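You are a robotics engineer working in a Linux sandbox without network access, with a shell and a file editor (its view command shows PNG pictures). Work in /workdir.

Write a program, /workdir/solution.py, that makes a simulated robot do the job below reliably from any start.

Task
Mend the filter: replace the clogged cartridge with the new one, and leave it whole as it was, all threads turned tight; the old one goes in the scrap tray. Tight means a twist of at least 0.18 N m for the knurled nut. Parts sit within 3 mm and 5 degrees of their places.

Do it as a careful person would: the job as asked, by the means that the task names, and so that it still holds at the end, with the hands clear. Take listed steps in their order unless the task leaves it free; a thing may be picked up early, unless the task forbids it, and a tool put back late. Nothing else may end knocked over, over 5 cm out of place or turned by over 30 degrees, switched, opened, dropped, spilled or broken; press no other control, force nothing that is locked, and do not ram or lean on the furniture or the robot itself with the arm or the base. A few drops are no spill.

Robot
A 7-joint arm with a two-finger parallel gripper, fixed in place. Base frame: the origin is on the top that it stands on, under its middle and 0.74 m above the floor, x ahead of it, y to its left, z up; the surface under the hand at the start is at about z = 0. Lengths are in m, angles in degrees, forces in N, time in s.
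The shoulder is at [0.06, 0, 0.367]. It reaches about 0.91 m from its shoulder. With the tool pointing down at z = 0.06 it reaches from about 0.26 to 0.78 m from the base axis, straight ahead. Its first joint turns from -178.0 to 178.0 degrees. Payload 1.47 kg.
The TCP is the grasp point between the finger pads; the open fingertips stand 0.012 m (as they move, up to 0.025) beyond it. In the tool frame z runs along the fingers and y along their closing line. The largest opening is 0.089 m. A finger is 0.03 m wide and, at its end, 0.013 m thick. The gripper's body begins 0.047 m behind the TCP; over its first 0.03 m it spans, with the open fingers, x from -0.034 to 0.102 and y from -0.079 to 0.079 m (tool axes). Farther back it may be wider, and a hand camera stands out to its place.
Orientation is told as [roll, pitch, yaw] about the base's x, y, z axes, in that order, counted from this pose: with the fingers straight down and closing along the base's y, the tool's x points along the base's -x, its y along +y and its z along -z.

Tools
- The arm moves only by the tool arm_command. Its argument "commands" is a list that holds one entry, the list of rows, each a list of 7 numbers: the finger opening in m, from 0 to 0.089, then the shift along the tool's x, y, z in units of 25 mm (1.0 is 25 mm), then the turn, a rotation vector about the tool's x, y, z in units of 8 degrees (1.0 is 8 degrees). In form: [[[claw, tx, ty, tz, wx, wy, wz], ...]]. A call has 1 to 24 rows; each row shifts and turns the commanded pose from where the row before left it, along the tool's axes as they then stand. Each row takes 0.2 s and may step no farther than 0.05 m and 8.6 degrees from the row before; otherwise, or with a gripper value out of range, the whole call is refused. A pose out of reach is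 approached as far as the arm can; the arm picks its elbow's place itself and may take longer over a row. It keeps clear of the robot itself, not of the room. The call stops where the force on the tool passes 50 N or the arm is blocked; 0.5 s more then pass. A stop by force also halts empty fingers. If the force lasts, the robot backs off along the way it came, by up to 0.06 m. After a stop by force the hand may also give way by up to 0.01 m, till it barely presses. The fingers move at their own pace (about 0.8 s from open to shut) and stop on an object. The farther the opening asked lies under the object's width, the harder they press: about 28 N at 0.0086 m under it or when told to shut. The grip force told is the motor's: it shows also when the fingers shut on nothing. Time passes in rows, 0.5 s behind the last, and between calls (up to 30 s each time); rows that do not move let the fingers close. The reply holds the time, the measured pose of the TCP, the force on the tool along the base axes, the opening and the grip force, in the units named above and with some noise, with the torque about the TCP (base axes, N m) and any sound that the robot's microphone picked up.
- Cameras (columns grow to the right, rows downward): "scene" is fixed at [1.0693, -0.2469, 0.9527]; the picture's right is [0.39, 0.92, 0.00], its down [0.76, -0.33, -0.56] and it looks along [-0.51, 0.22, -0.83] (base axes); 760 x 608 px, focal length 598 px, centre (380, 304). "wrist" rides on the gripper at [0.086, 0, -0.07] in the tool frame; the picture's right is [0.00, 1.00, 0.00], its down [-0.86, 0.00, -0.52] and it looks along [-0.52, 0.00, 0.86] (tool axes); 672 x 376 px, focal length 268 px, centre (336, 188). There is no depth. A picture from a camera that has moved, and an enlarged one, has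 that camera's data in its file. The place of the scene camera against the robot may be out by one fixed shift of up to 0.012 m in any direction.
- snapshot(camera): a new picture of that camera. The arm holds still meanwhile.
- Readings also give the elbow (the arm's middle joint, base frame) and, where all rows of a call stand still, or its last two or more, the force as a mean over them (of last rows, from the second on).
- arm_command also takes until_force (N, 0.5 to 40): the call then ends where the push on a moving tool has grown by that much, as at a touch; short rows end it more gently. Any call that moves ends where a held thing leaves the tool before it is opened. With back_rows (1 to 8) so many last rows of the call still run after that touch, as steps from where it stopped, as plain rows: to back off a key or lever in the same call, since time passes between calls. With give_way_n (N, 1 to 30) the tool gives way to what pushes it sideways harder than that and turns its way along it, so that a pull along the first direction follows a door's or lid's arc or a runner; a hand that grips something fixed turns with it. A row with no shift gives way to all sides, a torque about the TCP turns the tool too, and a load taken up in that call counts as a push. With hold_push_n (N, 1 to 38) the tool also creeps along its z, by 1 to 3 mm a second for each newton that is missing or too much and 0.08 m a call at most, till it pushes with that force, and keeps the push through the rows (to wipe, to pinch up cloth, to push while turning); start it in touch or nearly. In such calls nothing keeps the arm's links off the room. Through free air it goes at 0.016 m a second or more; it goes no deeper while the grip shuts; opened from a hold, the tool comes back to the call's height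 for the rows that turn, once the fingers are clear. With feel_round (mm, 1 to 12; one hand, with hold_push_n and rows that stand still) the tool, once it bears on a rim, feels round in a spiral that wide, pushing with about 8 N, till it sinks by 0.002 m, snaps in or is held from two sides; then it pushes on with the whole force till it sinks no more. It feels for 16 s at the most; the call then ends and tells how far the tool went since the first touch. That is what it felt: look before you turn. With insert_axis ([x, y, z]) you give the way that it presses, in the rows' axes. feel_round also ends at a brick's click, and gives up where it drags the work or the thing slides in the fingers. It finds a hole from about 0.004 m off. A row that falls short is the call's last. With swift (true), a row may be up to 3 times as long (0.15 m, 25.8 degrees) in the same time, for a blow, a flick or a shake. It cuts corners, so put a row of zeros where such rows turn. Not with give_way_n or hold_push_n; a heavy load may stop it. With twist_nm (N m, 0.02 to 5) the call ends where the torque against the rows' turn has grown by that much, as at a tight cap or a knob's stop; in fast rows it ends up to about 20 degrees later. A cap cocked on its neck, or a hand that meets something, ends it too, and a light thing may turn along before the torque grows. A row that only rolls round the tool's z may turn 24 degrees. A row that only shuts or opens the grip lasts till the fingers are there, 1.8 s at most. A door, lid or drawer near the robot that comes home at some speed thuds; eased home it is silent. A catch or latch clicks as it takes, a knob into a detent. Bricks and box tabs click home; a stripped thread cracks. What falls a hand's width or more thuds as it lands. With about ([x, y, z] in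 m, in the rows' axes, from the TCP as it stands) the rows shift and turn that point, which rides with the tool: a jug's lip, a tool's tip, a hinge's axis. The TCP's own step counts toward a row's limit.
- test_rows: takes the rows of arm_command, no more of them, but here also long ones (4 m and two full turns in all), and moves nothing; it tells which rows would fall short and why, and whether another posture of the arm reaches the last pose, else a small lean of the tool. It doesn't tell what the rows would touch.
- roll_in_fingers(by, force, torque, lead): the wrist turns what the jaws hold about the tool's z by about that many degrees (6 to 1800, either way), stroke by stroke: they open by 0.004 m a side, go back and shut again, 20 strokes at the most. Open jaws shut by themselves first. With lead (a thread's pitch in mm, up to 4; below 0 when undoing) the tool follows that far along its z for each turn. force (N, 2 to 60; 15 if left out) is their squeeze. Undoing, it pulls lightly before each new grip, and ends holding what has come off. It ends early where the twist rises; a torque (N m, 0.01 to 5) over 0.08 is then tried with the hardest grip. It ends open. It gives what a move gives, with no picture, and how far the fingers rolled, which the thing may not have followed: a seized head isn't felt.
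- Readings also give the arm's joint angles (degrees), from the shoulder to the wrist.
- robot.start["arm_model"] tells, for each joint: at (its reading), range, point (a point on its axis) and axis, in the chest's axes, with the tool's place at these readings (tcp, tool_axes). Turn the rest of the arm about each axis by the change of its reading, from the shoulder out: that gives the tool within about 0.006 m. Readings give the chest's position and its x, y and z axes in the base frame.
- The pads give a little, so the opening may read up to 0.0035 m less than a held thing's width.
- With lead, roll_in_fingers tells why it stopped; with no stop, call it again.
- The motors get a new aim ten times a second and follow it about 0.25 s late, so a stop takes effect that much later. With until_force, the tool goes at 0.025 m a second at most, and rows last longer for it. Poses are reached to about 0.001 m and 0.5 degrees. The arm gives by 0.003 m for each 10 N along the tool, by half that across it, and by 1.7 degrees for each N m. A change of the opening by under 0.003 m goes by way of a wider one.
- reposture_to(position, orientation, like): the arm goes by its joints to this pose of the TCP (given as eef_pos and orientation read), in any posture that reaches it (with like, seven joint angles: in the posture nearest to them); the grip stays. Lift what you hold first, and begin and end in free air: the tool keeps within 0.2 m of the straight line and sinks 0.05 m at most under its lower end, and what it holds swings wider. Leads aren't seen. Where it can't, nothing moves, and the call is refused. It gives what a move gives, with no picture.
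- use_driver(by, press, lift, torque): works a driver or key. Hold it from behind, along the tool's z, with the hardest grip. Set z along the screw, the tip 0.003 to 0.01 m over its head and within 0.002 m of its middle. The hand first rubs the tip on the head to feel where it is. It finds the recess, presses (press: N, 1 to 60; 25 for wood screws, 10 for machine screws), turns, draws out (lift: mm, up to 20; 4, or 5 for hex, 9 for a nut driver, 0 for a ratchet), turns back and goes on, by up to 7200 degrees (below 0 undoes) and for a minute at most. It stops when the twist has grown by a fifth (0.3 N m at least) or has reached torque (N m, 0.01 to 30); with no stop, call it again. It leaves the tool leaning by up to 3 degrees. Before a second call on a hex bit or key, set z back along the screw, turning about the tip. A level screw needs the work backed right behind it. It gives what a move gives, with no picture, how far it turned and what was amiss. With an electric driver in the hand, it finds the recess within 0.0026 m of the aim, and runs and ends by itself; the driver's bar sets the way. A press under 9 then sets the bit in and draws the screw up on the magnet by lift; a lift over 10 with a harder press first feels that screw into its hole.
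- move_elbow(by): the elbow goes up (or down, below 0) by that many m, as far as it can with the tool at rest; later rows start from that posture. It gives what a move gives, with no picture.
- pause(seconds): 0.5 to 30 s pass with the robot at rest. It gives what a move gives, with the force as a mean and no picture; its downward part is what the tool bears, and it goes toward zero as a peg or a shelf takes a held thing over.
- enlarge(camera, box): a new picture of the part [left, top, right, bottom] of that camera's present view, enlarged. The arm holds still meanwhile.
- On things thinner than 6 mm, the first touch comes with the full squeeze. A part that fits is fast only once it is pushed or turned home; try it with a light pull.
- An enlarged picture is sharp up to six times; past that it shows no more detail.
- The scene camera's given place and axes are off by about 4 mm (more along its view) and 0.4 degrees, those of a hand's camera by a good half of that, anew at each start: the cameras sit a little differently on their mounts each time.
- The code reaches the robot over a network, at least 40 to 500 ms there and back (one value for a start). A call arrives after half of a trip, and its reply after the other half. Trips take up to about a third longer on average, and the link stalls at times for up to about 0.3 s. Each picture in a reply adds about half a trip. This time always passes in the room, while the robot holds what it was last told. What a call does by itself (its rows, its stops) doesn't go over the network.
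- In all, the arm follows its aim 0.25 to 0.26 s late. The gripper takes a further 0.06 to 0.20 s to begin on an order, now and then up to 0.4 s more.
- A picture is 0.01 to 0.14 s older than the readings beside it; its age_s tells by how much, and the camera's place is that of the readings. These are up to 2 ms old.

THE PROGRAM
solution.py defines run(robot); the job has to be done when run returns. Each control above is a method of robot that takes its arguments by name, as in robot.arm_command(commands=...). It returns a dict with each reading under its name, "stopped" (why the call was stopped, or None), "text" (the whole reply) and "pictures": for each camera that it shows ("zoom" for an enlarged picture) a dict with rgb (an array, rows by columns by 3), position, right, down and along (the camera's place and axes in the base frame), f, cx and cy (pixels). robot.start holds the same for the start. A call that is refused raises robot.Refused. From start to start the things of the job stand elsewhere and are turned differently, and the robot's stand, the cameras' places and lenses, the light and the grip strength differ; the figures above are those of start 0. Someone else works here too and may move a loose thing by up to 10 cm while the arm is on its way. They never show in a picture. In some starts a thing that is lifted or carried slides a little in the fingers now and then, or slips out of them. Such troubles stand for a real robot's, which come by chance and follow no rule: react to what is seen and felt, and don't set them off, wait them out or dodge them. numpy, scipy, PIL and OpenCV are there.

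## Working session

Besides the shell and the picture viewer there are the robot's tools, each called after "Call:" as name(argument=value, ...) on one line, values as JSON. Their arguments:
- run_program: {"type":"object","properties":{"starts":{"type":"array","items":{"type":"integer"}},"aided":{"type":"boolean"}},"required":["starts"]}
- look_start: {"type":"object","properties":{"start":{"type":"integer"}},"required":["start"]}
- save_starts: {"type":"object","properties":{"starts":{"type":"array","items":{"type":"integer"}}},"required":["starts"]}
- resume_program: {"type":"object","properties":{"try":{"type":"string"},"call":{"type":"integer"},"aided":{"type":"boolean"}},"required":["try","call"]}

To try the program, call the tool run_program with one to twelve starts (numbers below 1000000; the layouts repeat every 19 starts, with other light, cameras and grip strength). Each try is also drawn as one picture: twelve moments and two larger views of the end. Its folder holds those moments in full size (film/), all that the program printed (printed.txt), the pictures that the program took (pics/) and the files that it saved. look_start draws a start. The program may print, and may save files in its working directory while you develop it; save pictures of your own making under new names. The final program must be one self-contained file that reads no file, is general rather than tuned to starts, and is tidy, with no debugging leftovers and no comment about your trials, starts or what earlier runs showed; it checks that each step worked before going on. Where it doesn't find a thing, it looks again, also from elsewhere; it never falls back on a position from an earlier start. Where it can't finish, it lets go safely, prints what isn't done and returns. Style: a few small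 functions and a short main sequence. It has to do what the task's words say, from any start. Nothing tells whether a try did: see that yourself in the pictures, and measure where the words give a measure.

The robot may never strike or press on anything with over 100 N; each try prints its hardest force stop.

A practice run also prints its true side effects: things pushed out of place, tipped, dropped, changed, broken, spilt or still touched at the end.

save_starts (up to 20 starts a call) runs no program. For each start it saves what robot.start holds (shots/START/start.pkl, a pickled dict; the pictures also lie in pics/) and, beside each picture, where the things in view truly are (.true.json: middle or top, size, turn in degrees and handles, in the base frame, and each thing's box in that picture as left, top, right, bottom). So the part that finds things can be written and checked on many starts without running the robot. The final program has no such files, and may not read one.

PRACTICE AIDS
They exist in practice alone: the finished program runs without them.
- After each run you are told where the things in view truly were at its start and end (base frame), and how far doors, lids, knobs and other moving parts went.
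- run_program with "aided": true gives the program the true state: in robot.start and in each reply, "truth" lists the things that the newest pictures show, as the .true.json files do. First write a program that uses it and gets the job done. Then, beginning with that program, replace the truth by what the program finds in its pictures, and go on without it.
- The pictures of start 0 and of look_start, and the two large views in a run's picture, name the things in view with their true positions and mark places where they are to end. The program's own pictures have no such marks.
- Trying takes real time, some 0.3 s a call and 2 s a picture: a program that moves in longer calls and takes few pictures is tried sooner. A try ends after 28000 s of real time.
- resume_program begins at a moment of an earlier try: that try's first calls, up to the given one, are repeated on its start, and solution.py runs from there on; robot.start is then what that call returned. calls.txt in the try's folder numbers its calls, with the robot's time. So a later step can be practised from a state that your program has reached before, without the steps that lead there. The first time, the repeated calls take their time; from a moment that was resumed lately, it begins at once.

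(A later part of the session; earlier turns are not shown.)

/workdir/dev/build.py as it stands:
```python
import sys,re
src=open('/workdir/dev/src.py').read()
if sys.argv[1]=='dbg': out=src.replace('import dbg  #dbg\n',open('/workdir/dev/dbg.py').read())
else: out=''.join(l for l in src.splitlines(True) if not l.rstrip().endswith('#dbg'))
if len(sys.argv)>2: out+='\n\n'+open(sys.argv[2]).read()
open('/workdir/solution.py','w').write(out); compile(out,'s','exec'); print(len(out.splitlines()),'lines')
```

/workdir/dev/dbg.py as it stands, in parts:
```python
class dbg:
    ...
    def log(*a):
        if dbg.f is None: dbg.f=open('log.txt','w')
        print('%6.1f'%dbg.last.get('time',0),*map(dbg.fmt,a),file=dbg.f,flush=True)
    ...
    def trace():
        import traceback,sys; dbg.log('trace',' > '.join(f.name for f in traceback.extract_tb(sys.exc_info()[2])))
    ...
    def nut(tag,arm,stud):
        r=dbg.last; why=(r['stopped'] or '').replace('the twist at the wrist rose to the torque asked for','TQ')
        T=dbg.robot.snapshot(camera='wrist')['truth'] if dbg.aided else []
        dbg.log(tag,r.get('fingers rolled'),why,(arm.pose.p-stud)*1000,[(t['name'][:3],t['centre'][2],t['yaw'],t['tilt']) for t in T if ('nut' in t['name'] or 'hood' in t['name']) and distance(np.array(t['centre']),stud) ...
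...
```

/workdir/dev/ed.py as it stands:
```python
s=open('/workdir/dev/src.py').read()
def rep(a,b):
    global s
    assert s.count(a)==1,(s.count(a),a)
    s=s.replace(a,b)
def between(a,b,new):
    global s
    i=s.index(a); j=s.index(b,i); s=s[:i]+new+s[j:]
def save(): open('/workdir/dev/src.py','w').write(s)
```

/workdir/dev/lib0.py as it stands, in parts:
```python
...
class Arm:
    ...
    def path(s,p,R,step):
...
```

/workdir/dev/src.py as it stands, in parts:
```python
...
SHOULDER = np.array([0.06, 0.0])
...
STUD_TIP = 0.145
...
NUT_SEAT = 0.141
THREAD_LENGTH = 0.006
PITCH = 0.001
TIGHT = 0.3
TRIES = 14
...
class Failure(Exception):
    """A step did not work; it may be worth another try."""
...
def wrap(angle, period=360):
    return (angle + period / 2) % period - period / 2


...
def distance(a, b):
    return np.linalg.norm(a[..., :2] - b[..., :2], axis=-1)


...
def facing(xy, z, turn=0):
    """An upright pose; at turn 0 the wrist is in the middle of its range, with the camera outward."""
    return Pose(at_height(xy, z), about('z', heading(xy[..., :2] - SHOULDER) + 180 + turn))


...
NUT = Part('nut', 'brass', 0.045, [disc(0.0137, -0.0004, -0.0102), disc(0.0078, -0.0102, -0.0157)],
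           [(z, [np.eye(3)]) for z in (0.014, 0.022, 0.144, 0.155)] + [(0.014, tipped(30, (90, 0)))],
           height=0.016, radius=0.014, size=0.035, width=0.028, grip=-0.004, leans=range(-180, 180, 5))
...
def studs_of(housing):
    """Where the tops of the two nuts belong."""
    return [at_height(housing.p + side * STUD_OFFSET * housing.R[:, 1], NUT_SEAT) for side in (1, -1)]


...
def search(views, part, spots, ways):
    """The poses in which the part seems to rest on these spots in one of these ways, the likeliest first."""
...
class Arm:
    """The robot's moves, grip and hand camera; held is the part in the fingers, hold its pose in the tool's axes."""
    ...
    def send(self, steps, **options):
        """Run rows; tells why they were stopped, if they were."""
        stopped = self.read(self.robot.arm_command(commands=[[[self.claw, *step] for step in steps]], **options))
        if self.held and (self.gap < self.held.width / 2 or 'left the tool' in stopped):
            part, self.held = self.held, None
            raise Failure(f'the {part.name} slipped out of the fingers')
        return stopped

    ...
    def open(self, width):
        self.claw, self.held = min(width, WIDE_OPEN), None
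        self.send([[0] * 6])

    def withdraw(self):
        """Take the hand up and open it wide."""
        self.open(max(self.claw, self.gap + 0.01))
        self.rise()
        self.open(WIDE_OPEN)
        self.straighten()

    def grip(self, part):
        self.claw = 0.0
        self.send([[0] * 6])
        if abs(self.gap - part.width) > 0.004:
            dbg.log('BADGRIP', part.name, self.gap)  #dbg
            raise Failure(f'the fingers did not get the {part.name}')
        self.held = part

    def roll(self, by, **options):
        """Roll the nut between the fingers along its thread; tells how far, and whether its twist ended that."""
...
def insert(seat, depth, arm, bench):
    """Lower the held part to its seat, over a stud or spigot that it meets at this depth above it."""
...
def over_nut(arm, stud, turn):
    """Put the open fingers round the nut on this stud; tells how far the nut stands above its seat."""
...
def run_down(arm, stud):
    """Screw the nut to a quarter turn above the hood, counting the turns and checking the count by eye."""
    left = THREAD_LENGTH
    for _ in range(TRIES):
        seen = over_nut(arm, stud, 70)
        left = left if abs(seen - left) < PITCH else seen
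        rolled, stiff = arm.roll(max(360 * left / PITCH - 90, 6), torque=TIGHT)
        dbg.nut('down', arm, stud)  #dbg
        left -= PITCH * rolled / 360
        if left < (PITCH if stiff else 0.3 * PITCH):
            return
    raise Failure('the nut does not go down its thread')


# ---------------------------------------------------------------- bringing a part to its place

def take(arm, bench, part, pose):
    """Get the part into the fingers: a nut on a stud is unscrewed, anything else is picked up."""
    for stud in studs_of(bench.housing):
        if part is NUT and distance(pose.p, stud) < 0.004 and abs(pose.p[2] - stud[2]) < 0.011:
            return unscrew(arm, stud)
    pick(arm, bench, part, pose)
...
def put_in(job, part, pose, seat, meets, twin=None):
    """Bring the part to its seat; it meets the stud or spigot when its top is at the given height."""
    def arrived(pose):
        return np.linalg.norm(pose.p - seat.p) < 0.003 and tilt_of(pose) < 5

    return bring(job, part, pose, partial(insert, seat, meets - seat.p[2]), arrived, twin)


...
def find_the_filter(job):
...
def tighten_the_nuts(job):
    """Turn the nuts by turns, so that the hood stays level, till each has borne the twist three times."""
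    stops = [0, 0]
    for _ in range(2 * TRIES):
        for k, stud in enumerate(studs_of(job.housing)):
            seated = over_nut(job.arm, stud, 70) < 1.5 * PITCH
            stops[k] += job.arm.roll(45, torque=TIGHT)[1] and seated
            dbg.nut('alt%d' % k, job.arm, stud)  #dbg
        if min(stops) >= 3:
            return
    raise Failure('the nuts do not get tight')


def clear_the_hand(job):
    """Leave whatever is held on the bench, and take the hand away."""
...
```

```bash
cd /workdir && grep -E "undo|height|RETRY" runs/032_start63/log.txt | head -40 | cut -c1-150; for f in runs/03[235]_start*/log.txt; do echo -n "$(basename $(dirname $f)):$(grep -c ' undo ' $f) "; done
```

```text
  71.4 height [-0.0153 -0.1191 -0.0662] 0.9796
 150.5 undo -980  [-0.3115 -0.0099 15] []
 161.6 height [-0.0189 -0.1084 2.192] 0.9796
 238.2 undo -980  [-0.3115 0.1901 16.6] []
 249.4 height [-0.0184 -0.0681 5.055] 0.9592
 265.2 undo -260 it has come off its thread and is still held [-0.3115 -0.8099 22.1] []
 342.1 height [-0.0205 -0.045 -0.0075] 0.9796
 417.4 undo -990  [-0.2592 0.7564 15.9] []
 434.0 height [-0.0548 -0.0729 3.126] 0.9796
 513.2 undo -990  [-0.8592 0.8564 17.3] []
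 529.7 height [-0.0263 -0.015 5.716] 1
 578.9 undo -462  [-1.159 -0.6436 22.7] []
 590.4 height [-0.0373 -0.0065 6.375] 0.9796
 636.3 undo -295 it turns too hard, or the strokes slip, at about 0.46 N m [-1.359 1.056 20.9] []
 649.1 height [-0.0585 -0.0376 6.473] 1
 687.1 undo -360  [-0.7592 0.5564 22.1] []
 700.6 height [-0.0422 -0.0286 5.839] 1
 728.1 undo -271 it has come off its thread and is still held [-0.9592 -0.8436 23.2] []
 965.7 !! RETRY the hand met something on its way [0.3226 -0.3844 0.4013]
 967.5 !! RETRY the hand met something on its way [0.3513 -0.3619 0.4038]
1032.8 !! RETRY the hood slipped out of the fingers [0.4135 0.3669 0.4004]
1306.3 !! RETRY the hand met something on its way [0.5353 0.3758 0.0847]
1359.2 !! RETRY the hand met something on its way [0.5335 0.3798 0.0887]
1410.3 !! RETRY the hand met something on its way [0.536 0.3752 0.0839]
1462.0 !! RETRY the hand met something on its way [0.5344 0.3819 0.0885]
1516.3 !! RETRY the hand met something on its way [0.5319 0.3789 0.0863]
1570.1 !! RETRY the hand met something on its way [0.5078 0.4371 0.0893]
1622.1 !! RETRY the hand met something on its way [0.5322 0.3812 0.0866]
1679.2 !! RETRY the hand met something on its way [0.5063 0.4357 0.0871]
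1729.8 !! RETRY the hand met something on its way [0.5345 0.3814 0.0877]
1783.2 !! RETRY the hand met something on its way [0.5079 0.4337 0.0871]
1999.2 !! RETRY the hand met something on its way [0.2249 -0.5432 0.304]
2002.3 !! RETRY the hand met something on its way [0.2151 -0.545 0.3115]
032_start61:6 032_start62:6 032_start63:9 032_start64:9 032_start65:6 032_start66:6 032_start67:8 032_start68:8 032_start69:6 032_start70:6 032_start71:6 032_start72:6 033_start73:6 033_start74:6 033_start82:6 033_start88:8 035_start75:6 035_start76:6 035_start77:7 035_start78:8 035_start79:7 035_start80:6 035_start81:6 035_start83:10 035_start84:7 035_start85:6 035_start86:6 035_start89:6 
```

```bash
cd /workdir && for s in 75 80 83; do grep -E " alt[01]" runs/035_start$s/log.txt | awk '{$1=""; print}' | cut -c1-60 | sed -E 's/\[.*//' | tr '\n' '|'; echo; done; awk 'length>120{print FILENAME": "FNR": "length}' dev/src.py | head -30; python3 dev/build.py final; awk 'length>120{print FILENAME": "FNR": "length}' solution.py; python3 -m pyflakes solution.py 2>&1 | head
```

```text
 alt0 45 | alt1 45 | alt0 45 | alt1 45 | alt0 33 TQ | alt1 29 TQ | alt0 1 TQ | alt1 10 TQ | alt0 10 TQ | alt1 1 TQ |
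 alt0 45 | alt1 45 | alt0 45 | alt1 45 | alt0 33 TQ | alt1 1 TQ | alt0 1 TQ | alt1 1 TQ | alt0 10 TQ | alt1 19 TQ |
 alt0 45 | alt1 45 | alt0 45 | alt1 45 | alt0 45 | alt1 33 TQ | alt0 45 | alt1 1 TQ | alt0 0 TQ | alt1 1 TQ | alt0 45 | alt1 2 TQ | alt0 1 TQ | alt1 10 TQ | alt0 1 TQ | alt1 1 TQ |
dev/src.py: 158: 126
dev/src.py: 740: 142
dev/src.py: 767: 130
dev/src.py: 855: 159
dev/src.py: 927: 142
dev/src.py: 968: 122
1110 lines
solution.py: 157: 126
solution.py: 935: 122
python3.13: No module named pyflakes
```

```bash
cd /workdir && for f in runs/03[235]_start*/log.txt; do echo -n "$(basename $(dirname $f)|cut -c10-): "; for k in 0 1; do grep -E " alt$k" $f | awk '{printf "%s%s ", $3, ($4=="TQ"?"T":($4 ~ /^\[/?"":"?"))}'; echo -n " || "; done; echo; done; grep -lE " alt[01] .*nut" runs/0*/log.txt | tail -5
```

```text
61: 45 45 45 34T 15T 16T 19T 1T 26T 1T 28T 20T 45  || 45 45 45 45 45 45 45 45 45 45 19T 1T 9T  || 
62: 45 45 45 14T 19T 45 1T  || 45 45 33T 16T 15T 20T 14T  || 
63:  ||  || 
64: 45 45 19T 1T 1T 1T  || 45 45 45 26T 1T 1T  || 
65: 45 45 45 19T 1T 32T  || 45 45 24T 1T 1T 45  || 
66: 45 45 24T 0T 1T  || 45 45 1T 1T 1T  || 
67: 45 45 24T 1T 1T  || 45 45 25T 1T 19T  || 
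68: 45 45 24T 20T 1T  || 45 45 2T 15T 19T  || 
69:  ||  || 
70:  ||  || 
71: 45 45 19T 1T 1T  || 45 45 21T 1T 1T  || 
72: 45 45 33T 10T 10T  || 45 45 29T 1T 1T  || 
73: 45 45 34T 14T 15T 15T  || 45 45 34T 45 0T 32T  || 
74: 45 45 45 24T 1T 1T  || 45 45 45 15T 15T 15T  || 
82: 45 45 45 1T 26T 1T  || 45 45 34T 1T 15T 15T  || 
88: 45 45 24T 1T 1T  || 45 45 33T 1T 1T  || 
75: 45 45 33T 1T 10T  || 45 45 29T 10T 1T  || 
76: 45 45 33T 9T 10T  || 45 45 28T 1T 1T  || 
77: 45 45 25T 1T 1T 1T  || 45 45 21T 45 0T 0T  || 
78: 45 45 45 15T 19T 19T 19T  || 45 45 45 15T 19T 45 0T  || 
79: 45 45 19T 1T 1T  || 45 45 25T 1T 2T  || 
80: 45 45 33T 1T 10T  || 45 45 1T 1T 19T  || 
81: 45 45 45 19T 19T 20T  || 45 45 24T 1T 1T 1T  || 
83: 45 45 45 45 0T 45 1T 1T  || 45 45 33T 1T 1T 2T 10T 1T  || 
84: 45 45 25T 1T 6T  || 45 45 32T 1T 1T  || 
85: 45 45 33T 1T 2T  || 45 45 25T 10T 14T  || 
86: 45 45 45 16T 16T 16T  || 45 45 10T 19T 20T 19T  || 
89: 45 45 34T 15T 14T  || 45 45 24T 1T 1T  || 
```

```bash
cd /workdir && L=$(grep -lE " alt[01] .*knu" runs/0*/log.txt); echo $L | wc -w; for f in $L; do echo -n "$(basename $(dirname $f)): "; for k in 0 1; do grep -E " alt$k" $f | python3 -c "
import sys,re
prev=None
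for l in sys.stdin:
    w=l.split(); m=re.search(r\"\('knu', ([0-9.]+), (-?[0-9.]+)\",l)
    y=float(m.group(2)) if m else None
    d='' if prev is None or y is None else '(%d)'%(-((y-prev+180)%360-180))
    prev=y
    print(w[2]+('T' if w[3]=='TQ' else '')+d,end=' ')
"; echo -n " || "; done; echo; done | tail -40
```

```text
24
020_start1: 45 45(45) 1T(3) 1T(0) 10T(0)  || 45 34T(38) 2T(4) 1T(1) 1T(1)  || 
020_start12: 45 45(44) 1T(10) 45(0) 2T(0) 1T(1)  || 45 45(45) 33T(44) 15T(0) 19T(6) 20T(3)  || 
020_start13: 1T 1T(0) 1T(0)  || 10T 1T(4) 19T(8)  || 
020_start14: 45 45(45) 1T(3) 2T(2) 1T(0) 2T(0)  || 45 45(30) 15T(2) 19T(9) 45(2) 1T(1)  || 
020_start15: 45 45(45) 1T(2) 10T(2) 10T(0) 10T(0)  || 45 45(33) 20T(8) 45(7) 1T(0) 2T(1)  || 
020_start5: 45 45(45) 45(45) 45(44) 45(46) 2T(4) 10T(1) 1T(0)  || 45 45(46) 45(44) 45(46) 26T(42) 20T(5) 1T(4) 1T(0)  || 
020_start8: 45 45(40) 16T(2) 15T(2) 19T(2)  || 45 45(38) 1T(9) 1T(1) 1T(1)  || 
023_start0: 45 45(46) 33T(33) 1T(0) 1T(0)  || 45 45(45) 24T(35) 1T(4) 1T(3)  || 
023_start6: 45 45(45) 24T(26) 45(3) 1T(1) 1T(0)  || 45 45(45) 2T(16) 15T(6) 20T(1) 20T(1)  || 
024_start42: 45 45(45) 33T(32) 1T(1) 1T(0)  || 45 45(45) 15T(19) 19T(7) 1T(3)  || 
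024_start43: 45 45(45) 34T(32) 15T(1) 15T(0)  || 45 45(46) 15T(15) 1T(7) 1T(2)  || 
024_start45: 45 45(45) 33T(35) 1T(2) 1T(0)  || 45 45(45) 24T(18) 1T(9) 1T(2)  || 
024_start49: 45 45(45) 45(31) 16T(1) 19T(4) 20T(0)  || 45 45(45) 28T(26) 1T(2) 15T(1) 15T(0)  || 
024_start51: 45 45(45) 45(33) 15T(2) 15T(1) 19T(0)  || 45 45(46) 28T(25) 1T(3) 1T(0) 1T(1)  || 
027_start39: 45 45(45) 33T(33) 1T(0) 1T(0)  || 45 45(45) 15T(19) 19T(10) 1T(2)  || 
027_start40: 45 45(45) 19T(33) 1T(1) 32T(1)  || 45 45(46) 15T(15) 28T(13) 1T(0)  || 
027_start41: 45 45(45) 33T(35) 2T(0) 1T(2)  || 45 45(45) 10T(21) 19T(2) 20T(2)  || 
027_start47: 45 45(45) 33T(31) 10T(4) 10T(0)  || 45 45(44) 28T(26) 10T(2) 1T(1)  || 
027_start48: 45 45(45) 45(36) 15T(0) 15T(3) 20T(0)  || 45 45(45) 28T(28) 1T(2) 15T(0) 15T(1)  || 
027_start50: 45 45(45) 33T(34) 1T(1) 2T(0)  || 45 45(45) 28T(24) 1T(1) 10T(3)  || 
027_start53: 45 45(45) 24T(34) 1T(0) 2T(0)  || 45 45(45) 24T(21) 1T(2) 2T(2)  || 
027_start54: 45 45(45) 33T(33) 1T(1) 1T(0) 1T(1)  || 45 45(45) 10T(25) 45(11) 1T(0) 32T(1)  || 
027_start55: 45 45(45) 25T(32) 1T(1) 1T(0)  || 45 45(45) 10T(18) 1T(1) 1T(2)  || 
027_start56: 45 45(45) 33T(26) 1T(1) 1T(0)  || 45 45(45) 33T(29) 10T(6) 15T(3)  || 
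```

```bash
cd /workdir && python3 - <<'E'
import sys; sys.path.insert(0,'dev')
from ed import *
rep('''    """Turn the nuts by turns, so that the hood stays level, till each has borne the twist three times."""
    stops = [0, 0]
    for _ in range(2 * TRIES):
        for k, stud in enumerate(studs_of(job.housing)):
            seated = over_nut(job.arm, stud, 70) < 1.5 * PITCH
            stops[k] += job.arm.roll(45, torque=TIGHT)[1] and seated
            dbg.nut('alt%d' % k, job.arm, stud)  #dbg
        if min(stops) >= 3:
            return
''','''    """Turn the nuts by turns, so that the hood stays level, till both have borne the twist in three rounds."""
    rounds = 0
    for _ in range(2 * TRIES):
        rounds += all([nip_up(job.arm, stud) for stud in studs_of(job.housing)])
        if rounds == 3:
            return
''')
rep('''    raise Failure('the nut does not go down its thread')
''','''    raise Failure('the nut does not go down its thread')


def nip_up(arm, stud):
    """Turn the nut a little farther; tells whether it sits on the hood and bears the twist."""
    seated = over_nut(arm, stud, 70) < 1.5 * PITCH
    _, stiff = arm.roll(45, torque=TIGHT)
    dbg.nut('alt%d' % (distance(stud, SHOULDER) * 1000), arm, stud)  #dbg
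    return seated and stiff
''')
save()
E
cat > dev/e10.py <<'E'
def run(robot):
    robot = dbg.wrap(robot)
    job = SimpleNamespace(arm=Arm(robot)); arm = job.arm
    find_the_filter(job)
    def yaw(stud):
        return [t['yaw'] for t in robot.snapshot(camera='wrist')['truth'] if 'nut' in t['name'] and distance(np.array(t['centre']), stud) < .02][0]
    for stud in studs_of(job.housing):
        over_nut(arm, stud, -70); arm.roll(-130)
    tighten_the_nuts(job)
    for stud in studs_of(job.housing):
        over_nut(arm, stud, 70)
        arm.grip(NUT); arm.send([[0] * 6] * 3)
        t0 = robot.pause(seconds=1)['torque'][2]; y0 = yaw(stud); res = []
        for i in range(9):
            arm.send([[0, 0, 0, 0, 0, (0.4 if i < 6 else 1.5) / 8]] + [[0] * 6] * 2)
            res.append('%.2f/%.1f' % (robot.pause(seconds=1)['torque'][2] - t0, -wrap(yaw(stud) - y0)))
        print('twist/turn', *res)
        arm.open(0.045)
    arm.withdraw()
E
python3 dev/build.py dbg dev/e10.py
```

```text
1263 lines
```

Call:
run_program(starts=[61,65,83,78], aided=true)

```text
start 61: the program ran to its end; ended at 489 s after 267 calls; force stops 0; side effects: none; picture: runs/036_start61/film.png
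truly, at the start (base frame, m): new cartridge middle [0.504, -0.08, 0.035], turned 82.0 degrees; filter hood middle [0.55, 0.02, 0.09], turned 0.0 degrees; knurled nut middle [0.486, 0.02, 0.133], turned 0.0 degrees; knurled nut middle [0.614, 0.02, 0.133], turned 0.0 degrees; clogged cartridge middle [0.55, 0.02, 0.065], turned 0.0 degrees; scrap tray top [0.79, 0.059, 0.004], turned -18.0 degrees; leaflet middle [0.367, 0.295, 0.133], turned 14.0 degrees
truly, at the end (base frame, m): new cartridge middle [0.504, -0.08, 0.035], turned 82.0 degrees; filter hood middle [0.55, 0.02, 0.09], turned 0.0 degrees; knurled nut middle [0.486, 0.02, 0.133], turned -25.0 degrees; knurled nut middle [0.614, 0.02, 0.133], turned -37.0 degrees; clogged cartridge middle [0.55, 0.02, 0.065], turned 0.0 degrees; scrap tray top [0.79, 0.059, 0.004], turned -18.0 degrees; leaflet middle [0.367, 0.295, 0.133], turned 14.0 degrees; scrap tray middle [0.79, 0.059, 0.018], turned -18.0 degrees
twist/turn 0.05/-0.0 0.12/-0.0 0.06/-0.0 0.01/-0.0 -0.04/-0.0 0.09/-0.0 0.32/1.0 0.38/1.0 0.43/2.0
twist/turn -0.13/-0.0 -0.09/1.0 -0.13/1.0 -0.02/1.0 -0.11/1.0 -0.06/1.0 0.00/2.0 -0.12/2.0 0.05/3.0

start 65: the program ran to its end; ended at 482 s after 277 calls; force stops 0; side effects: none; picture: runs/036_start65/film.png
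truly, at the start (base frame, m): new cartridge middle [0.253, 0.281, 0.035], turned 178.0 degrees; filter hood middle [0.375, 0.403, 0.09], turned 45.0 degrees; knurled nut middle [0.329, 0.358, 0.133], turned 45.0 degrees; knurled nut middle [0.42, 0.448, 0.133], turned 45.0 degrees; clogged cartridge middle [0.375, 0.403, 0.065], turned 45.0 degrees; scrap tray top [0.509, 0.576, 0.004], turned 45.0 degrees; leaflet middle [-0.082, 0.469, 0.133], turned 41.0 degrees
truly, at the end (base frame, m): new cartridge middle [0.253, 0.281, 0.035], turned 178.0 degrees; filter hood middle [0.375, 0.403, 0.09], turned 45.0 degrees; knurled nut middle [0.329, 0.358, 0.133], turned 14.0 degrees; knurled nut middle [0.42, 0.448, 0.133], turned 12.0 degrees; clogged cartridge middle [0.375, 0.403, 0.065], turned 45.0 degrees; scrap tray top [0.509, 0.576, 0.004], turned 45.0 degrees; scrap tray middle [0.509, 0.576, 0.018], turned 45.0 degrees; leaflet middle [-0.082, 0.469, 0.133], turned 41.0 degrees
twist/turn -0.08/-0.0 -0.02/-0.0 0.11/-0.0 -0.01/-0.0 0.09/-0.0 0.13/-0.0 0.11/-0.0 0.07/-0.0 0.21/1.0
twist/turn 0.16/-0.0 0.09/-0.0 0.13/-0.0 0.19/-0.0 0.12/-0.0 0.14/-0.0 0.32/-0.0 0.26/-0.0 0.20/1.0

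start 83: the program ran to its end; ended at 538 s after 298 calls; force stops 0; side effects: none; picture: runs/036_start83/film.png
truly, at the start (base frame, m): new cartridge middle [0.087, -0.379, 0.035], turned -81.0 degrees; filter hood middle [0.262, -0.516, 0.09], turned -45.0 degrees; knurled nut middle [0.216, -0.471, 0.133], turned -45.0 degrees; knurled nut middle [0.307, -0.561, 0.133], turned -45.0 degrees; clogged cartridge middle [0.262, -0.516, 0.065], turned -45.0 degrees; scrap tray top [0.469, -0.642, 0.004], turned -25.0 degrees; leaflet middle [0.356, -0.204, 0.133], turned -44.0 degrees
truly, at the end (base frame, m): new cartridge middle [0.087, -0.379, 0.035], turned -81.0 degrees; filter hood middle [0.262, -0.516, 0.09], turned -45.0 degrees; knurled nut middle [0.216, -0.471, 0.133], turned -81.0 degrees; knurled nut middle [0.307, -0.561, 0.133], turned -75.0 degrees; clogged cartridge middle [0.262, -0.516, 0.065], turned -45.0 degrees; scrap tray top [0.469, -0.642, 0.004], turned -25.0 degrees; scrap tray middle [0.469, -0.642, 0.018], turned -25.0 degrees; leaflet middle [0.356, -0.204, 0.133], turned -44.0 degrees
twist/turn 0.02/-0.0 0.01/-1.0 0.08/-1.0 0.11/-1.0 0.13/-1.0 0.13/-1.0 0.26/-1.0 0.15/-0.0 0.30/-0.0
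twist/turn 0.04/-0.0 0.06/-0.0 0.05/-0.0 0.09/-0.0 0.13/-0.0 0.12/-0.0 0.14/-0.0 0.32/-0.0 0.21/1.0

start 78: the program ran to its end; ended at 633 s after 344 calls; force stops 0; side effects: none; picture: runs/036_start78/film.png
truly, at the start (base frame, m): new cartridge middle [0.731, 0.273, 0.035], turned 35.0 degrees; filter hood middle [0.55, 0.28, 0.09], turned -180.0 degrees; knurled nut middle [0.614, 0.28, 0.133], turned -180.0 degrees; knurled nut middle [0.486, 0.28, 0.133], turned -180.0 degrees; clogged cartridge middle [0.55, 0.28, 0.065], turned -180.0 degrees; scrap tray top [0.288, 0.32, 0.004], turned 165.0 degrees; scrap tray middle [0.288, 0.32, 0.018], turned 165.0 degrees
truly, at the end (base frame, m): new cartridge middle [0.731, 0.273, 0.035], turned 35.0 degrees; filter hood middle [0.55, 0.28, 0.09], turned -180.0 degrees; knurled nut middle [0.614, 0.28, 0.133], turned 141.0 degrees; knurled nut middle [0.486, 0.28, 0.133], turned 147.0 degrees; clogged cartridge middle [0.55, 0.28, 0.065], turned -180.0 degrees; scrap tray top [0.288, 0.32, 0.004], turned 165.0 degrees; scrap tray middle [0.288, 0.32, 0.018], turned 165.0 degrees
twist/turn 0.18/1.0 0.15/1.0 0.28/1.0 0.06/1.0 0.39/1.0 0.10/1.0 0.27/1.0 0.18/2.0 0.21/2.0
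twist/turn 0.03/-0.0 0.28/-0.0 0.29/-0.0 0.11/-0.0 0.18/-0.0 0.29/1.0 0.22/1.0 0.40/2.0 0.14/2.0
```

```bash
cd /workdir; cat dev/e8.py; cat dev/t19.py | head -60
```

```text
def run(robot):
    robot=dbg.wrap(robot); job=SimpleNamespace(arm=Arm(robot))
    def nuts(job):
        for k,stud in enumerate(studs_of(job.housing)):
            dbg.drops['nut']=0
            job.nuts[k]=put_in(job,NUT,job.nuts[k],facing(stud,NUT_SEAT+THREAD_LENGTH),STUD_TIP+NUT.height,twin=job.nuts[1-k]); job.arm.withdraw()
    plan=[(find_the_filter,{}),(take_the_nuts_off,{}),(take_the_hood_off,{}),(scrap_the_clogged_cartridge,{'clogged':(.5,1)}),
          (put_the_new_cartridge_in,{'new':(1,2)}),(put_the_hood_on,{'hood':(1,2)}),(nuts,{'nut':(1,2)})]
    for step,drop in plan:
        dbg.DROP=drop; dbg.log('=====',step.__name__)
        try: step(job)
        except (Failure,Lost,robot.Refused) as e:
            dbg.trace(); dbg.log('FAILED',step.__name__,e); sys.stdout.write('FAILED %s %s\n'%(step.__name__,e)); clear_the_hand(job)
            if not drop: return
import sys
print=lambda *a,**k: sys.modules['builtins'].print(*a,**k) if 'file' in k else None
import sys,time; sys.path.insert(0,'/workdir/dev')
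from kin import *
from types import SimpleNamespace as NS
rng=np.random.default_rng(int(sys.argv[1]))
def mkbench():
    r=rng.uniform(.37,.56); az=rng.uniform(-40,40); c=SHOULDER+r*about('z',az)[:2,0]
    b=Bench(facing(c,HOOD_SEAT,rng.uniform(-90,90)))
    n=about('z',az+rng.choice([90,-90,0,45,-45]))[:2,0]   # edge direction
    top=((GRID-c)@n<.14)&((GRID-c)@n>-.6)
    t=about('z',heading(n)+90)[:2,0]*rng.choice([1,-1])
    tray=(abs((GRID-c-.2*t)@t)<.08)&(abs((GRID-c)@n+.02)<.065)
    hose=(abs((GRID-c)@n)<.02)&((GRID-c)@t<0)
    pump=distance(GRID,c-.33*t)<.09
    def survey():
        b.top=top; b.low=~top|tray|hose; b.bare=top&~b.low&~pump&~STAND&(b.off_axis>FILTER_RADIUS)
        core=(np.min([distance(GRID,s) for s in studs_of(b.housing)],0)<.015)|(b.off_axis<.04)
        b.tall=np.where(b.off_axis<FILTER_RADIUS,core,~(b.bare|b.low))|STAND
    b.s=survey; survey(); return b
def check(tool):
    hi=raised(tool,max(0,.25-tool.p[2])); w=wrist_for(hi); q=np.array([heading(w[0]),0,0,120,*w[1:]])
    bad=''
    for s in np.linspace(1,0,6):
        q,e=ik(raised(tool,s*(hi.p[2]-tool.p[2])),q)
        if s==1: q,e=ik(hi,q)
        if e>2 or (q<RG[:,0]).any() or (q>RG[:,1]).any(): bad='BAD'
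    return '%s r%.2f J%d/%d/%d'%(bad,distance(tool.p,SHOULDER),*q[4:])
for n in range(int(sys.argv[2])):
    b=mkbench(); part,tilt,roll,z=[(NUT,90,0,.014),(NUT,180,0,0),(NEW,90,0,.025),(HOOD,90,0,.038),(HOOD,66,90,.074),(HOOD,137,15,.026),(HOOD,180,0,.024)][n%7]
    ok=GRID[(clear_of(~b.bare)>part.size*.6)&(b.off_axis<.3)&(distance(GRID,SHOULDER)<.72)&(distance(GRID,SHOULDER)>.22)]
    R=about('z',rng.uniform(0,360))@about('y',tilt)@about('z',roll); m=ok[rng.integers(len(ok))]
    pose=Pose(at_height(m+part.height/2*R[:2,2],z),R); out=[]; t0=time.time()
    for k in range(6):
        b.s(); _,g,p,lean=max((plan_grasp(b,*x) for x in grips_of(part,pose)),key=lambda x:x[0]); tool=grasp_of(g,p,lean)
        out.append('pick %d e%.2f %s'%(lean,b.ease_of(g,tool),check(tool)))
        arm=NS(held=g,hold=compose(inverse(tool),p))
        if g is part and abs(lean_of(arm.hold)-10)<23: break
        q=place_on_bench(arm,b); tool=compose(q,inverse(arm.hold)); out.append('put %d e%.2f %s'%(tilt_of(q),b.ease_of(g,tool),check(tool)))
        pose=squared(g,q,45)
        if g is HOOD_ACROSS_BAR: pose=Pose(pose.p,pose.R@about('z',90))
    print(part.name[:4],tilt,'|'.join(out),'%.0fs'%(time.time()-t0))
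```

```bash
cd /workdir && cat > dev/e8.py <<'E'
def run(robot):
    robot=dbg.wrap(robot); job=SimpleNamespace(arm=Arm(robot))
    def nuts(job):
        for k,stud in enumerate(studs_of(job.housing)):
            dbg.drops['nut']=0
            job.nuts[k]=put_in(job,NUT,job.nuts[k],facing(stud,NUT_SEAT+THREAD_LENGTH),STUD_TIP+NUT.height,twin=job.nuts[1-k]); job.arm.withdraw()
    plan=[(find_the_filter,{}),(take_the_nuts_off,{'nut':(.5,2)}),(take_the_hood_off,{'hood':(.4,1)}),(scrap_the_clogged_cartridge,{'clogged':(.4,1)}),
          (put_the_new_cartridge_in,{'new':(.4,1)}),(put_the_hood_on,{'hood':(.4,1)}),(nuts,{'nut':(.3,1)})]
    for step,drop in plan:
        dbg.DROP=drop; dbg.drops.clear(); dbg.log('=====',step.__name__)
        try: step(job)
        except (Failure,Lost,robot.Refused) as e:
            dbg.trace(); dbg.log('FAILED',step.__name__,e); sys.stdout.write('FAILED %s %s\n'%(step.__name__,e)); clear_the_hand(job)
            return
    sys.stdout.write('OK drops\n')
import sys
print=lambda *a,**k: sys.modules['builtins'].print(*a,**k) if 'file' in k else None
E
python3 dev/build.py dbg dev/e8.py
```

```text
1261 lines
```

Call:
run_program(starts=[100,101,102,103,104,105,106,107,108,109,110,111], aided=true)

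```text
start 100: the program ran to its end; ended at 572 s after 253 calls; force stops 0; side effects: none; picture: runs/037_start100/film.png
truly, at the start (base frame, m): new cartridge middle [0.46, 0.339, 0.035], turned 171.0 degrees; filter hood middle [0.332, 0.375, 0.09], turned -135.0 degrees; knurled nut middle [0.378, 0.42, 0.133], turned -135.0 degrees; knurled nut middle [0.287, 0.33, 0.133], turned -135.0 degrees; clogged cartridge middle [0.332, 0.375, 0.065], turned -135.0 degrees; scrap tray top [0.301, 0.167, 0.004], turned -139.0 degrees
truly, at the end (base frame, m): new cartridge middle [0.46, 0.339, 0.035], turned 171.0 degrees; filter hood middle [0.332, 0.375, 0.09], turned -135.0 degrees; knurled nut middle [0.75, 0.582, 0.008], turned 91.0 degrees; knurled nut middle [0.287, 0.33, 0.133], turned -135.0 degrees; clogged cartridge middle [0.332, 0.375, 0.065], turned -135.0 degrees; scrap tray top [0.301, 0.167, 0.004], turned -139.0 degrees; scrap tray middle [0.301, 0.167, 0.018], turned -139.0 degrees
FAILED take_the_nuts_off the nut is not to be seen

start 101: the program ran to its end; ended at 1208 s after 562 calls; force stops 0; side effects: none; picture: runs/037_start101/film.png
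truly, at the start (base frame, m): new cartridge middle [0.554, 0.417, 0.035], turned -154.0 degrees; filter hood middle [0.403, 0.375, 0.09], turned -135.0 degrees; knurled nut middle [0.448, 0.42, 0.133], turned -135.0 degrees; knurled nut middle [0.358, 0.33, 0.133], turned -135.0 degrees; clogged cartridge middle [0.403, 0.375, 0.065], turned -135.0 degrees; scrap tray top [0.283, 0.165, 0.004], turned -114.0 degrees; scrap tray middle [0.283, 0.165, 0.018], turned -114.0 degrees
truly, at the end (base frame, m): new cartridge middle [0.404, 0.374, 0.065], turned -154.0 degrees; filter hood middle [0.403, 0.376, 0.09], turned -135.0 degrees; knurled nut middle [0.448, 0.42, 0.139], turned -35.0 degrees; knurled nut middle [0.358, 0.33, 0.139], turned 116.0 degrees; clogged cartridge middle [0.274, 0.145, 0.039], turned -166.0 degrees; scrap tray top [0.283, 0.165, 0.004], turned -114.0 degrees; scrap tray middle [0.283, 0.165, 0.018], turned -114.0 degrees
OK drops

start 102: the program ran to its end; ended at 1725 s after 771 calls; force stops 0; side effects: none; picture: runs/037_start102/film.png
truly, at the start (base frame, m): new cartridge middle [0.087, -0.379, 0.035], turned -81.0 degrees; filter hood middle [0.262, -0.516, 0.09], turned -45.0 degrees; knurled nut middle [0.216, -0.471, 0.133], turned -45.0 degrees; knurled nut middle [0.307, -0.561, 0.133], turned -45.0 degrees; clogged cartridge middle [0.262, -0.516, 0.065], turned -45.0 degrees; scrap tray top [0.469, -0.641, 0.004], turned -25.0 degrees
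truly, at the end (base frame, m): new cartridge middle [0.262, -0.516, 0.065], turned 136.0 degrees; filter hood middle [0.261, -0.516, 0.09], turned 135.0 degrees; knurled nut middle [0.216, -0.471, 0.139], turned -70.0 degrees; knurled nut middle [0.307, -0.561, 0.139], turned -52.0 degrees; clogged cartridge middle [0.463, -0.629, 0.039], turned -47.0 degrees; scrap tray top [0.469, -0.641, 0.004], turned -25.0 degrees; scrap tray middle [0.469, -0.641, 0.018], turned -25.0 degrees; leaflet middle [0.378, -0.177, 0.133], turned -47.0 degrees
OK drops

start 103: the program ran to its end; ended at 557 s after 253 calls; force stops 0; side effects: pf nut on the floor; picture: runs/037_start103/film.png
truly, at the start (base frame, m): new cartridge middle [0.253, 0.281, 0.035], turned 178.0 degrees; filter hood middle [0.375, 0.403, 0.09], turned 45.0 degrees; knurled nut middle [0.33, 0.358, 0.133], turned 45.0 degrees; knurled nut middle [0.42, 0.448, 0.133], turned 45.0 degrees; clogged cartridge middle [0.375, 0.403, 0.065], turned 45.0 degrees; scrap tray top [0.509, 0.575, 0.004], turned 45.0 degrees; leaflet middle [-0.082, 0.469, 0.133], turned 41.0 degrees
truly, at the end (base frame, m): new cartridge middle [0.253, 0.281, 0.035], turned 178.0 degrees; filter hood middle [0.375, 0.403, 0.09], turned 45.0 degrees; knurled nut middle [0.33, 0.358, 0.133], turned 45.0 degrees; clogged cartridge middle [0.375, 0.403, 0.065], turned 45.0 degrees; scrap tray top [0.511, 0.574, 0.004], turned 46.0 degrees; scrap tray middle [0.511, 0.574, 0.018], turned 46.0 degrees
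FAILED take_the_nuts_off the nut is not to be seen

start 104: the program ran to its end; ended at 1610 s after 642 calls; force stops 0; side effects: pf nut is still touched; picture: runs/037_start104/film.png
truly, at the start (base frame, m): new cartridge middle [0.713, 0.205, 0.035], turned -26.0 degrees; filter hood middle [0.55, 0.18, 0.09], turned -180.0 degrees; knurled nut middle [0.614, 0.18, 0.133], turned -180.0 degrees; knurled nut middle [0.486, 0.18, 0.133], turned -180.0 degrees; clogged cartridge middle [0.55, 0.18, 0.065], turned -180.0 degrees; scrap tray top [0.286, 0.225, 0.004], turned -163.0 degrees
truly, at the end (base frame, m): new cartridge middle [0.55, 0.18, 0.065], turned -74.0 degrees; filter hood middle [0.549, 0.181, 0.09], turned -180.0 degrees; knurled nut middle [0.36, 0.075, 0.063], turned 132.0 degrees; knurled nut middle [0.378, 0.164, 0.008], turned -40.0 degrees; clogged cartridge middle [0.279, 0.222, 0.039], turned 135.0 degrees; scrap tray top [0.286, 0.225, 0.004], turned -163.0 degrees; scrap tray middle [0.286, 0.225, 0.018], turned -163.0 degrees
FAILED nuts the nut does not get to its place

start 105: the program ran to its end; ended at 2184 s after 948 calls; force stops 0; side effects: none; picture: runs/037_start105/film.png
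truly, at the start (base frame, m): new cartridge middle [0.264, 0.114, 0.035], turned -106.0 degrees; filter hood middle [0.339, 0.297, 0.09], turned 45.0 degrees; knurled nut middle [0.294, 0.252, 0.133], turned 45.0 degrees; knurled nut middle [0.385, 0.342, 0.133], turned 45.0 degrees; clogged cartridge middle [0.339, 0.297, 0.065], turned 45.0 degrees; scrap tray top [0.443, 0.557, 0.004], turned 55.0 degrees
truly, at the end (base frame, m): new cartridge middle [0.34, 0.297, 0.065], turned -74.0 degrees; filter hood middle [0.038, 0.262, 0.052], turned -57.0 degrees; knurled nut middle [0.48, 0.408, 0.008], turned 9.0 degrees; knurled nut middle [0.598, 0.471, 0.008], turned -120.0 degrees; clogged cartridge middle [0.441, 0.558, 0.039], turned 71.0 degrees; scrap tray top [0.444, 0.558, 0.004], turned 55.0 degrees; leaflet middle [-0.105, 0.415, 0.133], turned 40.0 degrees
FAILED put_the_hood_on the hood does not get to its place

start 106: the program ran to its end; ended at 1432 s after 583 calls; force stops 0; side effects: none; picture: runs/037_start106/film.png
truly, at the start (base frame, m): new cartridge middle [0.231, 0.295, 0.035], turned -49.0 degrees; filter hood middle [0.375, 0.403, 0.09], turned 45.0 degrees; knurled nut middle [0.33, 0.358, 0.133], turned 45.0 degrees; knurled nut middle [0.42, 0.448, 0.133], turned 45.0 degrees; clogged cartridge middle [0.375, 0.403, 0.065], turned 45.0 degrees; scrap tray top [0.53, 0.601, 0.004], turned 18.0 degrees
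truly, at the end (base frame, m): new cartridge middle [0.376, 0.404, 0.065], turned 16.0 degrees; filter hood middle [0.374, 0.402, 0.09], turned 44.0 degrees; knurled nut middle [0.346, 0.253, 0.008], turned -166.0 degrees; knurled nut middle [0.265, 0.251, 0.014], turned -8.0 degrees; clogged cartridge middle [0.537, 0.607, 0.039], turned 25.0 degrees; scrap tray top [0.53, 0.601, 0.004], turned 18.0 degrees; leaflet middle [0.036, 0.474, 0.133], turned 31.0 degrees
FAILED nuts the nut does not get to its place

start 107: the program ran to its end; ended at 788 s after 304 calls; force stops 0; side effects: pf nut on the floor; picture: runs/037_start107/film.png
truly, at the start (base frame, m): new cartridge middle [0.161, 0.362, 0.035], turned -51.0 degrees; filter hood middle [0.339, 0.297, 0.09], turned 45.0 degrees; knurled nut middle [0.294, 0.252, 0.133], turned 45.0 degrees; knurled nut middle [0.385, 0.342, 0.133], turned 45.0 degrees; clogged cartridge middle [0.339, 0.297, 0.065], turned 45.0 degrees; scrap tray top [0.531, 0.407, 0.004], turned 41.0 degrees; leaflet middle [-0.064, 0.449, 0.133], turned 34.0 degrees
truly, at the end (base frame, m): new cartridge middle [0.161, 0.362, 0.035], turned -51.0 degrees; filter hood middle [0.339, 0.297, 0.09], turned 45.0 degrees; knurled nut middle [0.36, 0.541, 0.008], turned -75.0 degrees; clogged cartridge middle [0.339, 0.297, 0.065], turned 45.0 degrees; scrap tray top [0.531, 0.407, 0.004], turned 41.0 degrees; leaflet middle [-0.064, 0.449, 0.133], turned 34.0 degrees
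FAILED take_the_nuts_off the nut is not to be seen

start 108: the program ran to its end; ended at 1391 s after 615 calls; force stops 0; side effects: pf nut on the floor; picture: runs/037_start108/film.png
truly, at the start (base frame, m): new cartridge middle [0.718, 0.272, 0.035], turned -111.0 degrees; filter hood middle [0.55, 0.18, 0.09], turned -180.0 degrees; knurled nut middle [0.614, 0.18, 0.133], turned -180.0 degrees; knurled nut middle [0.486, 0.18, 0.133], turned -180.0 degrees; clogged cartridge middle [0.55, 0.18, 0.065], turned -180.0 degrees; scrap tray top [0.322, 0.081, 0.004], turned -154.0 degrees; scrap tray middle [0.322, 0.081, 0.018], turned -154.0 degrees
truly, at the end (base frame, m): new cartridge middle [0.551, 0.18, 0.065], turned -153.0 degrees; filter hood middle [0.55, 0.18, 0.09], turned -180.0 degrees; knurled nut middle [0.42, 0.011, 0.008], turned 17.0 degrees; clogged cartridge middle [0.303, 0.069, 0.039], turned 166.0 degrees; scrap tray top [0.324, 0.082, 0.004], turned -154.0 degrees; scrap tray middle [0.324, 0.082, 0.018], turned -154.0 degrees
FAILED nuts the nut is not to be seen

start 109: the program ran to its end; ended at 1005 s after 313 calls; force stops 0; side effects: none; picture: runs/037_start109/film.png
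truly, at the start (base frame, m): new cartridge middle [0.128, -0.196, 0.035], turned 133.0 degrees; filter hood middle [0.297, -0.269, 0.09], turned -45.0 degrees; knurled nut middle [0.252, -0.223, 0.133], turned -45.0 degrees; knurled nut middle [0.342, -0.314, 0.133], turned -45.0 degrees; clogged cartridge middle [0.297, -0.269, 0.065], turned -45.0 degrees; scrap tray top [0.423, -0.436, 0.004], turned -29.0 degrees; leaflet middle [0.284, 0.192, 0.133], turned -54.0 degrees
truly, at the end (base frame, m): new cartridge middle [0.128, -0.196, 0.035], turned 133.0 degrees; filter hood middle [0.358, -0.321, 0.116], turned 12.0 degrees; knurled nut middle [0.377, -0.109, 0.008], turned -105.0 degrees; knurled nut middle [0.534, -0.271, 0.008], turned -13.0 degrees; clogged cartridge middle [0.292, -0.265, 0.069], turned -53.0 degrees; scrap tray top [0.423, -0.436, 0.004], turned -29.0 degrees; scrap tray middle [0.423, -0.436, 0.018], turned -29.0 degrees
FAILED take_the_hood_off the hood is not to be seen

start 110: the program ran to its end; ended at 548 s after 242 calls; force stops 0; side effects: pf nut on the floor; picture: runs/037_start110/film.png
truly, at the start (base frame, m): new cartridge middle [0.395, -0.567, 0.035], turned -10.0 degrees; filter hood middle [0.375, -0.403, 0.09], turned 135.0 degrees; knurled nut middle [0.42, -0.448, 0.133], turned 135.0 degrees; knurled nut middle [0.329, -0.358, 0.133], turned 135.0 degrees; clogged cartridge middle [0.375, -0.403, 0.065], turned 135.0 degrees; scrap tray top [0.125, -0.324, 0.004], turned 145.0 degrees; scrap tray middle [0.125, -0.324, 0.018], turned 145.0 degrees
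truly, at the end (base frame, m): new cartridge middle [0.395, -0.567, 0.035], turned -10.0 degrees; filter hood middle [0.375, -0.403, 0.09], turned 135.0 degrees; knurled nut middle [0.42, -0.448, 0.133], turned 135.0 degrees; clogged cartridge middle [0.375, -0.403, 0.065], turned 135.0 degrees; scrap tray top [0.125, -0.324, 0.004], turned 145.0 degrees; leaflet middle [0.312, -0.811, 0.133], turned 134.0 degrees; scrap tray middle [0.125, -0.324, 0.018], turned 145.0 degrees
FAILED take_the_nuts_off the nut is not to be seen

start 111: the program ran to its end; ended at 1711 s after 802 calls; force stops 0; side effects: pf old was dropped, not set down; picture: runs/037_start111/film.png
truly, at the start (base frame, m): new cartridge middle [0.038, -0.217, 0.035], turned 17.0 degrees; filter hood middle [0.02, -0.4, 0.09], turned -90.0 degrees; knurled nut middle [0.02, -0.336, 0.133], turned -90.0 degrees; knurled nut middle [0.02, -0.464, 0.133], turned -90.0 degrees; clogged cartridge middle [0.02, -0.4, 0.065], turned -90.0 degrees; scrap tray top [-0.01, -0.655, 0.004], turned -76.0 degrees
truly, at the end (base frame, m): new cartridge middle [0.02, -0.401, 0.065], turned 2.0 degrees; filter hood middle [0.02, -0.4, 0.09], turned -90.0 degrees; knurled nut middle [0.302, -0.645, 0.008], turned -93.0 degrees; knurled nut middle [0.106, -0.639, 0.014], turned -160.0 degrees; clogged cartridge middle [-0.022, -0.666, 0.029], turned 99.0 degrees; scrap tray top [-0.009, -0.653, 0.004], turned -76.0 degrees; scrap tray middle [-0.009, -0.653, 0.018], turned -76.0 degrees
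FAILED nuts the nut does not get to its place
```

```bash
cd /workdir; for s in 100 101 102 103 104 105 106 107 108 109 110 111; do echo "== $s"; grep -E "DROP|FAILED|slipped" runs/037_start$s/log.txt | sed -E "s/\('(knu|fil|clo|new)', //g" | cut -c1-170; done
```

```text
== 100
 289.2 !! DROP nut [0.4533 0.4573 0.1264] 20 26
 292.4 DROPPED {(0.75, 0.582, 0.008), 180), (0.287, 0.33, 0.133), 0)}
 569.7 FAILED take_the_nuts_off the nut is not to be seen
== 101
 296.6 !! DROP nut [0.4435 0.2171 0.1064] 26 31
 299.5 DROPPED {(0.451, 0.214, 0.008), 0), (0.358, 0.33, 0.133), 0)}
 854.5 !! DROP new [0.5526 0.4165 0.134] 3 25
 857.4 DROPPED {(0.563, 0.424, 0.035), 0)}
== 102
 574.7 !! DROP nut [0.3914 -0.5152 0.1064] 26 31
 577.6 DROPPED {(0.3, -0.381, 0.008), 0), (0.381, -0.522, 0.008), 180)}
 670.1 !! DROP hood [0.2411 -0.4387 0.2734] 17 29
 673.0 DROPPED {(0.251, -0.302, 0.038), 89)}
 922.2 !! RETRY the new cartridge slipped out of the fingers [0.1052 -0.4012 0.1988]
 974.6 !! RETRY the new cartridge slipped out of the fingers [0.154 -0.4441 0.2503]
1152.6 !! DROP hood [0.2474 -0.2815 0.2072] 13 35
1155.5 DROPPED {(0.218, -0.312, 0.038), 89)}
1597.0 !! DROP nut [0.1983 -0.391 0.1665] 34 34
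1600.1 DROPPED {(0.216, -0.471, 0.139), 0), (0.269, -0.394, 0.008), 0)}
== 103
 300.8 !! DROP nut [0.2988 0.4703 0.1864] 23 38
 303.7 DROPPED {(0.33, 0.358, 0.133), 0), (0.544, 1.182, -0.732), 180)}
 555.2 FAILED take_the_nuts_off the nut is not to be seen
== 104
 327.3 !! DROP nut [0.6349 0.0729 0.101] 19 21
 330.9 DROPPED {(0.626, 0.079, 0.008), 0), (0.486, 0.18, 0.133), 0)}
 645.4 !! DROP nut [0.4561 0.1629 0.1864] 7 28
 649.1 DROPPED {(0.626, 0.079, 0.008), 0), (0.378, 0.164, 0.008), 180)}
1031.8 !! DROP new [0.7123 0.206 0.1722] 6 26
1035.5 DROPPED {(0.706, 0.192, 0.035), 0)}
1210.6 !! DROP hood [0.3954 0.0482 0.1745] 4 28
1214.3 DROPPED {(0.389, 0.041, 0.06), 0)}
1398.0 !! DROP nut [0.6265 0.0798 0.0927] 4 23
1401.7 DROPPED {(0.378, 0.164, 0.008), 180), (0.682, 0.088, 0.008), 180)}
1599.3 FAILED nuts the nut does not get to its place
== 105
 291.1 !! DROP nut [0.3957 0.4372 0.1064] 24 28
 294.2 DROPPED {(0.294, 0.252, 0.133), 0), (0.598, 0.471, 0.008), 180)}
 684.6 !! RETRY the hood slipped out of the fingers [0.1979 0.3554 0.2725]
 812.0 !! DROP clogged [0.3771 0.3677 0.2458] 17 37
 815.2 DROPPED {(0.335, 0.433, 0.025), 90)}
1268.5 !! DROP hood [0.1297 0.2367 0.1324] 5 33
1271.7 DROPPED {(0.079, 0.251, 0.058), 155)}
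2177.1 FAILED put_the_hood_on the hood does not get to its place
== 106
 316.4 !! DROP nut [0.4 0.4869 0.1864] 12 22
 320.1 DROPPED {(0.33, 0.358, 0.133), 0), (0.356, 0.545, 0.008), 180)}
 824.1 !! DROP clogged [0.4057 0.4446 0.2475] 14 31
 828.0 DROPPED {(0.425, 0.456, 0.059), 0)}
1419.0 FAILED nuts the nut does not get to its place
== 107
 565.1 !! DROP nut [0.251 0.39 0.1164] 23 31
 568.0 DROPPED {(-0.371, -0.062, -0.726), 90), (-0.373, -0.034, -0.726), 90), (0.36, 0.541, 0.008), 0)}
 785.5 FAILED take_the_nuts_off the nut is not to be seen
== 108
 908.8 !! DROP hood [0.568 0.0253 0.2233] 11 26
 911.8 DROPPED {(0.644, -0.062, 0.06), 0)}
1108.0 !! DROP nut [0.6421 0.1266 0.1864] 16 24
1111.2 DROPPED {(0.42, 0.011, 0.008), 0), (1.874, 1.505, -0.726), 90), (1.892, 1.59, -0.726), 90)}
1386.1 FAILED nuts the nut is not to be seen
== 109
 300.8 !! DROP nut [0.2664 -0.2187 0.1864] 6 36
 304.1 DROPPED {(0.342, -0.314, 0.133), 0), (0.377, -0.109, 0.008), 180)}
 607.8 !! DROP nut [0.5076 -0.3381 0.066] 22 27
 611.6 DROPPED {(0.534, -0.271, 0.008), 180), (0.377, -0.109, 0.008), 180)}
 716.8 !! DROP hood [0.384 -0.3043 0.2734] 19 29
 720.2 DROPPED {(0.358, -0.321, 0.116), 42)}
 998.1 FAILED take_the_hood_off the hood is not to be seen
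== 110
 284.0 !! DROP nut [0.3062 -0.3807 0.1864] 10 30
 287.2 DROPPED {(1.827, 1.191, -0.726), 90), (1.803, 1.144, -0.726), 90), (0.42, -0.448, 0.133), 0)}
 545.5 FAILED take_the_nuts_off the nut is not to be seen
== 111
 300.4 !! DROP nut [0.0337 -0.412 0.2984] 7 35
 303.4 DROPPED {(0.02, -0.464, 0.133), 0), (0.302, -0.645, 0.008), 0)}
 680.8 !! RETRY the nut slipped out of the fingers [0.071 -0.5714 0.1195]
 853.7 !! DROP clogged [-0.0027 -0.5869 0.2459] 27 34
 856.6 DROPPED {(-0.022, -0.666, 0.029), 90)}
1704.2 FAILED nuts the nut does not get to its place
```

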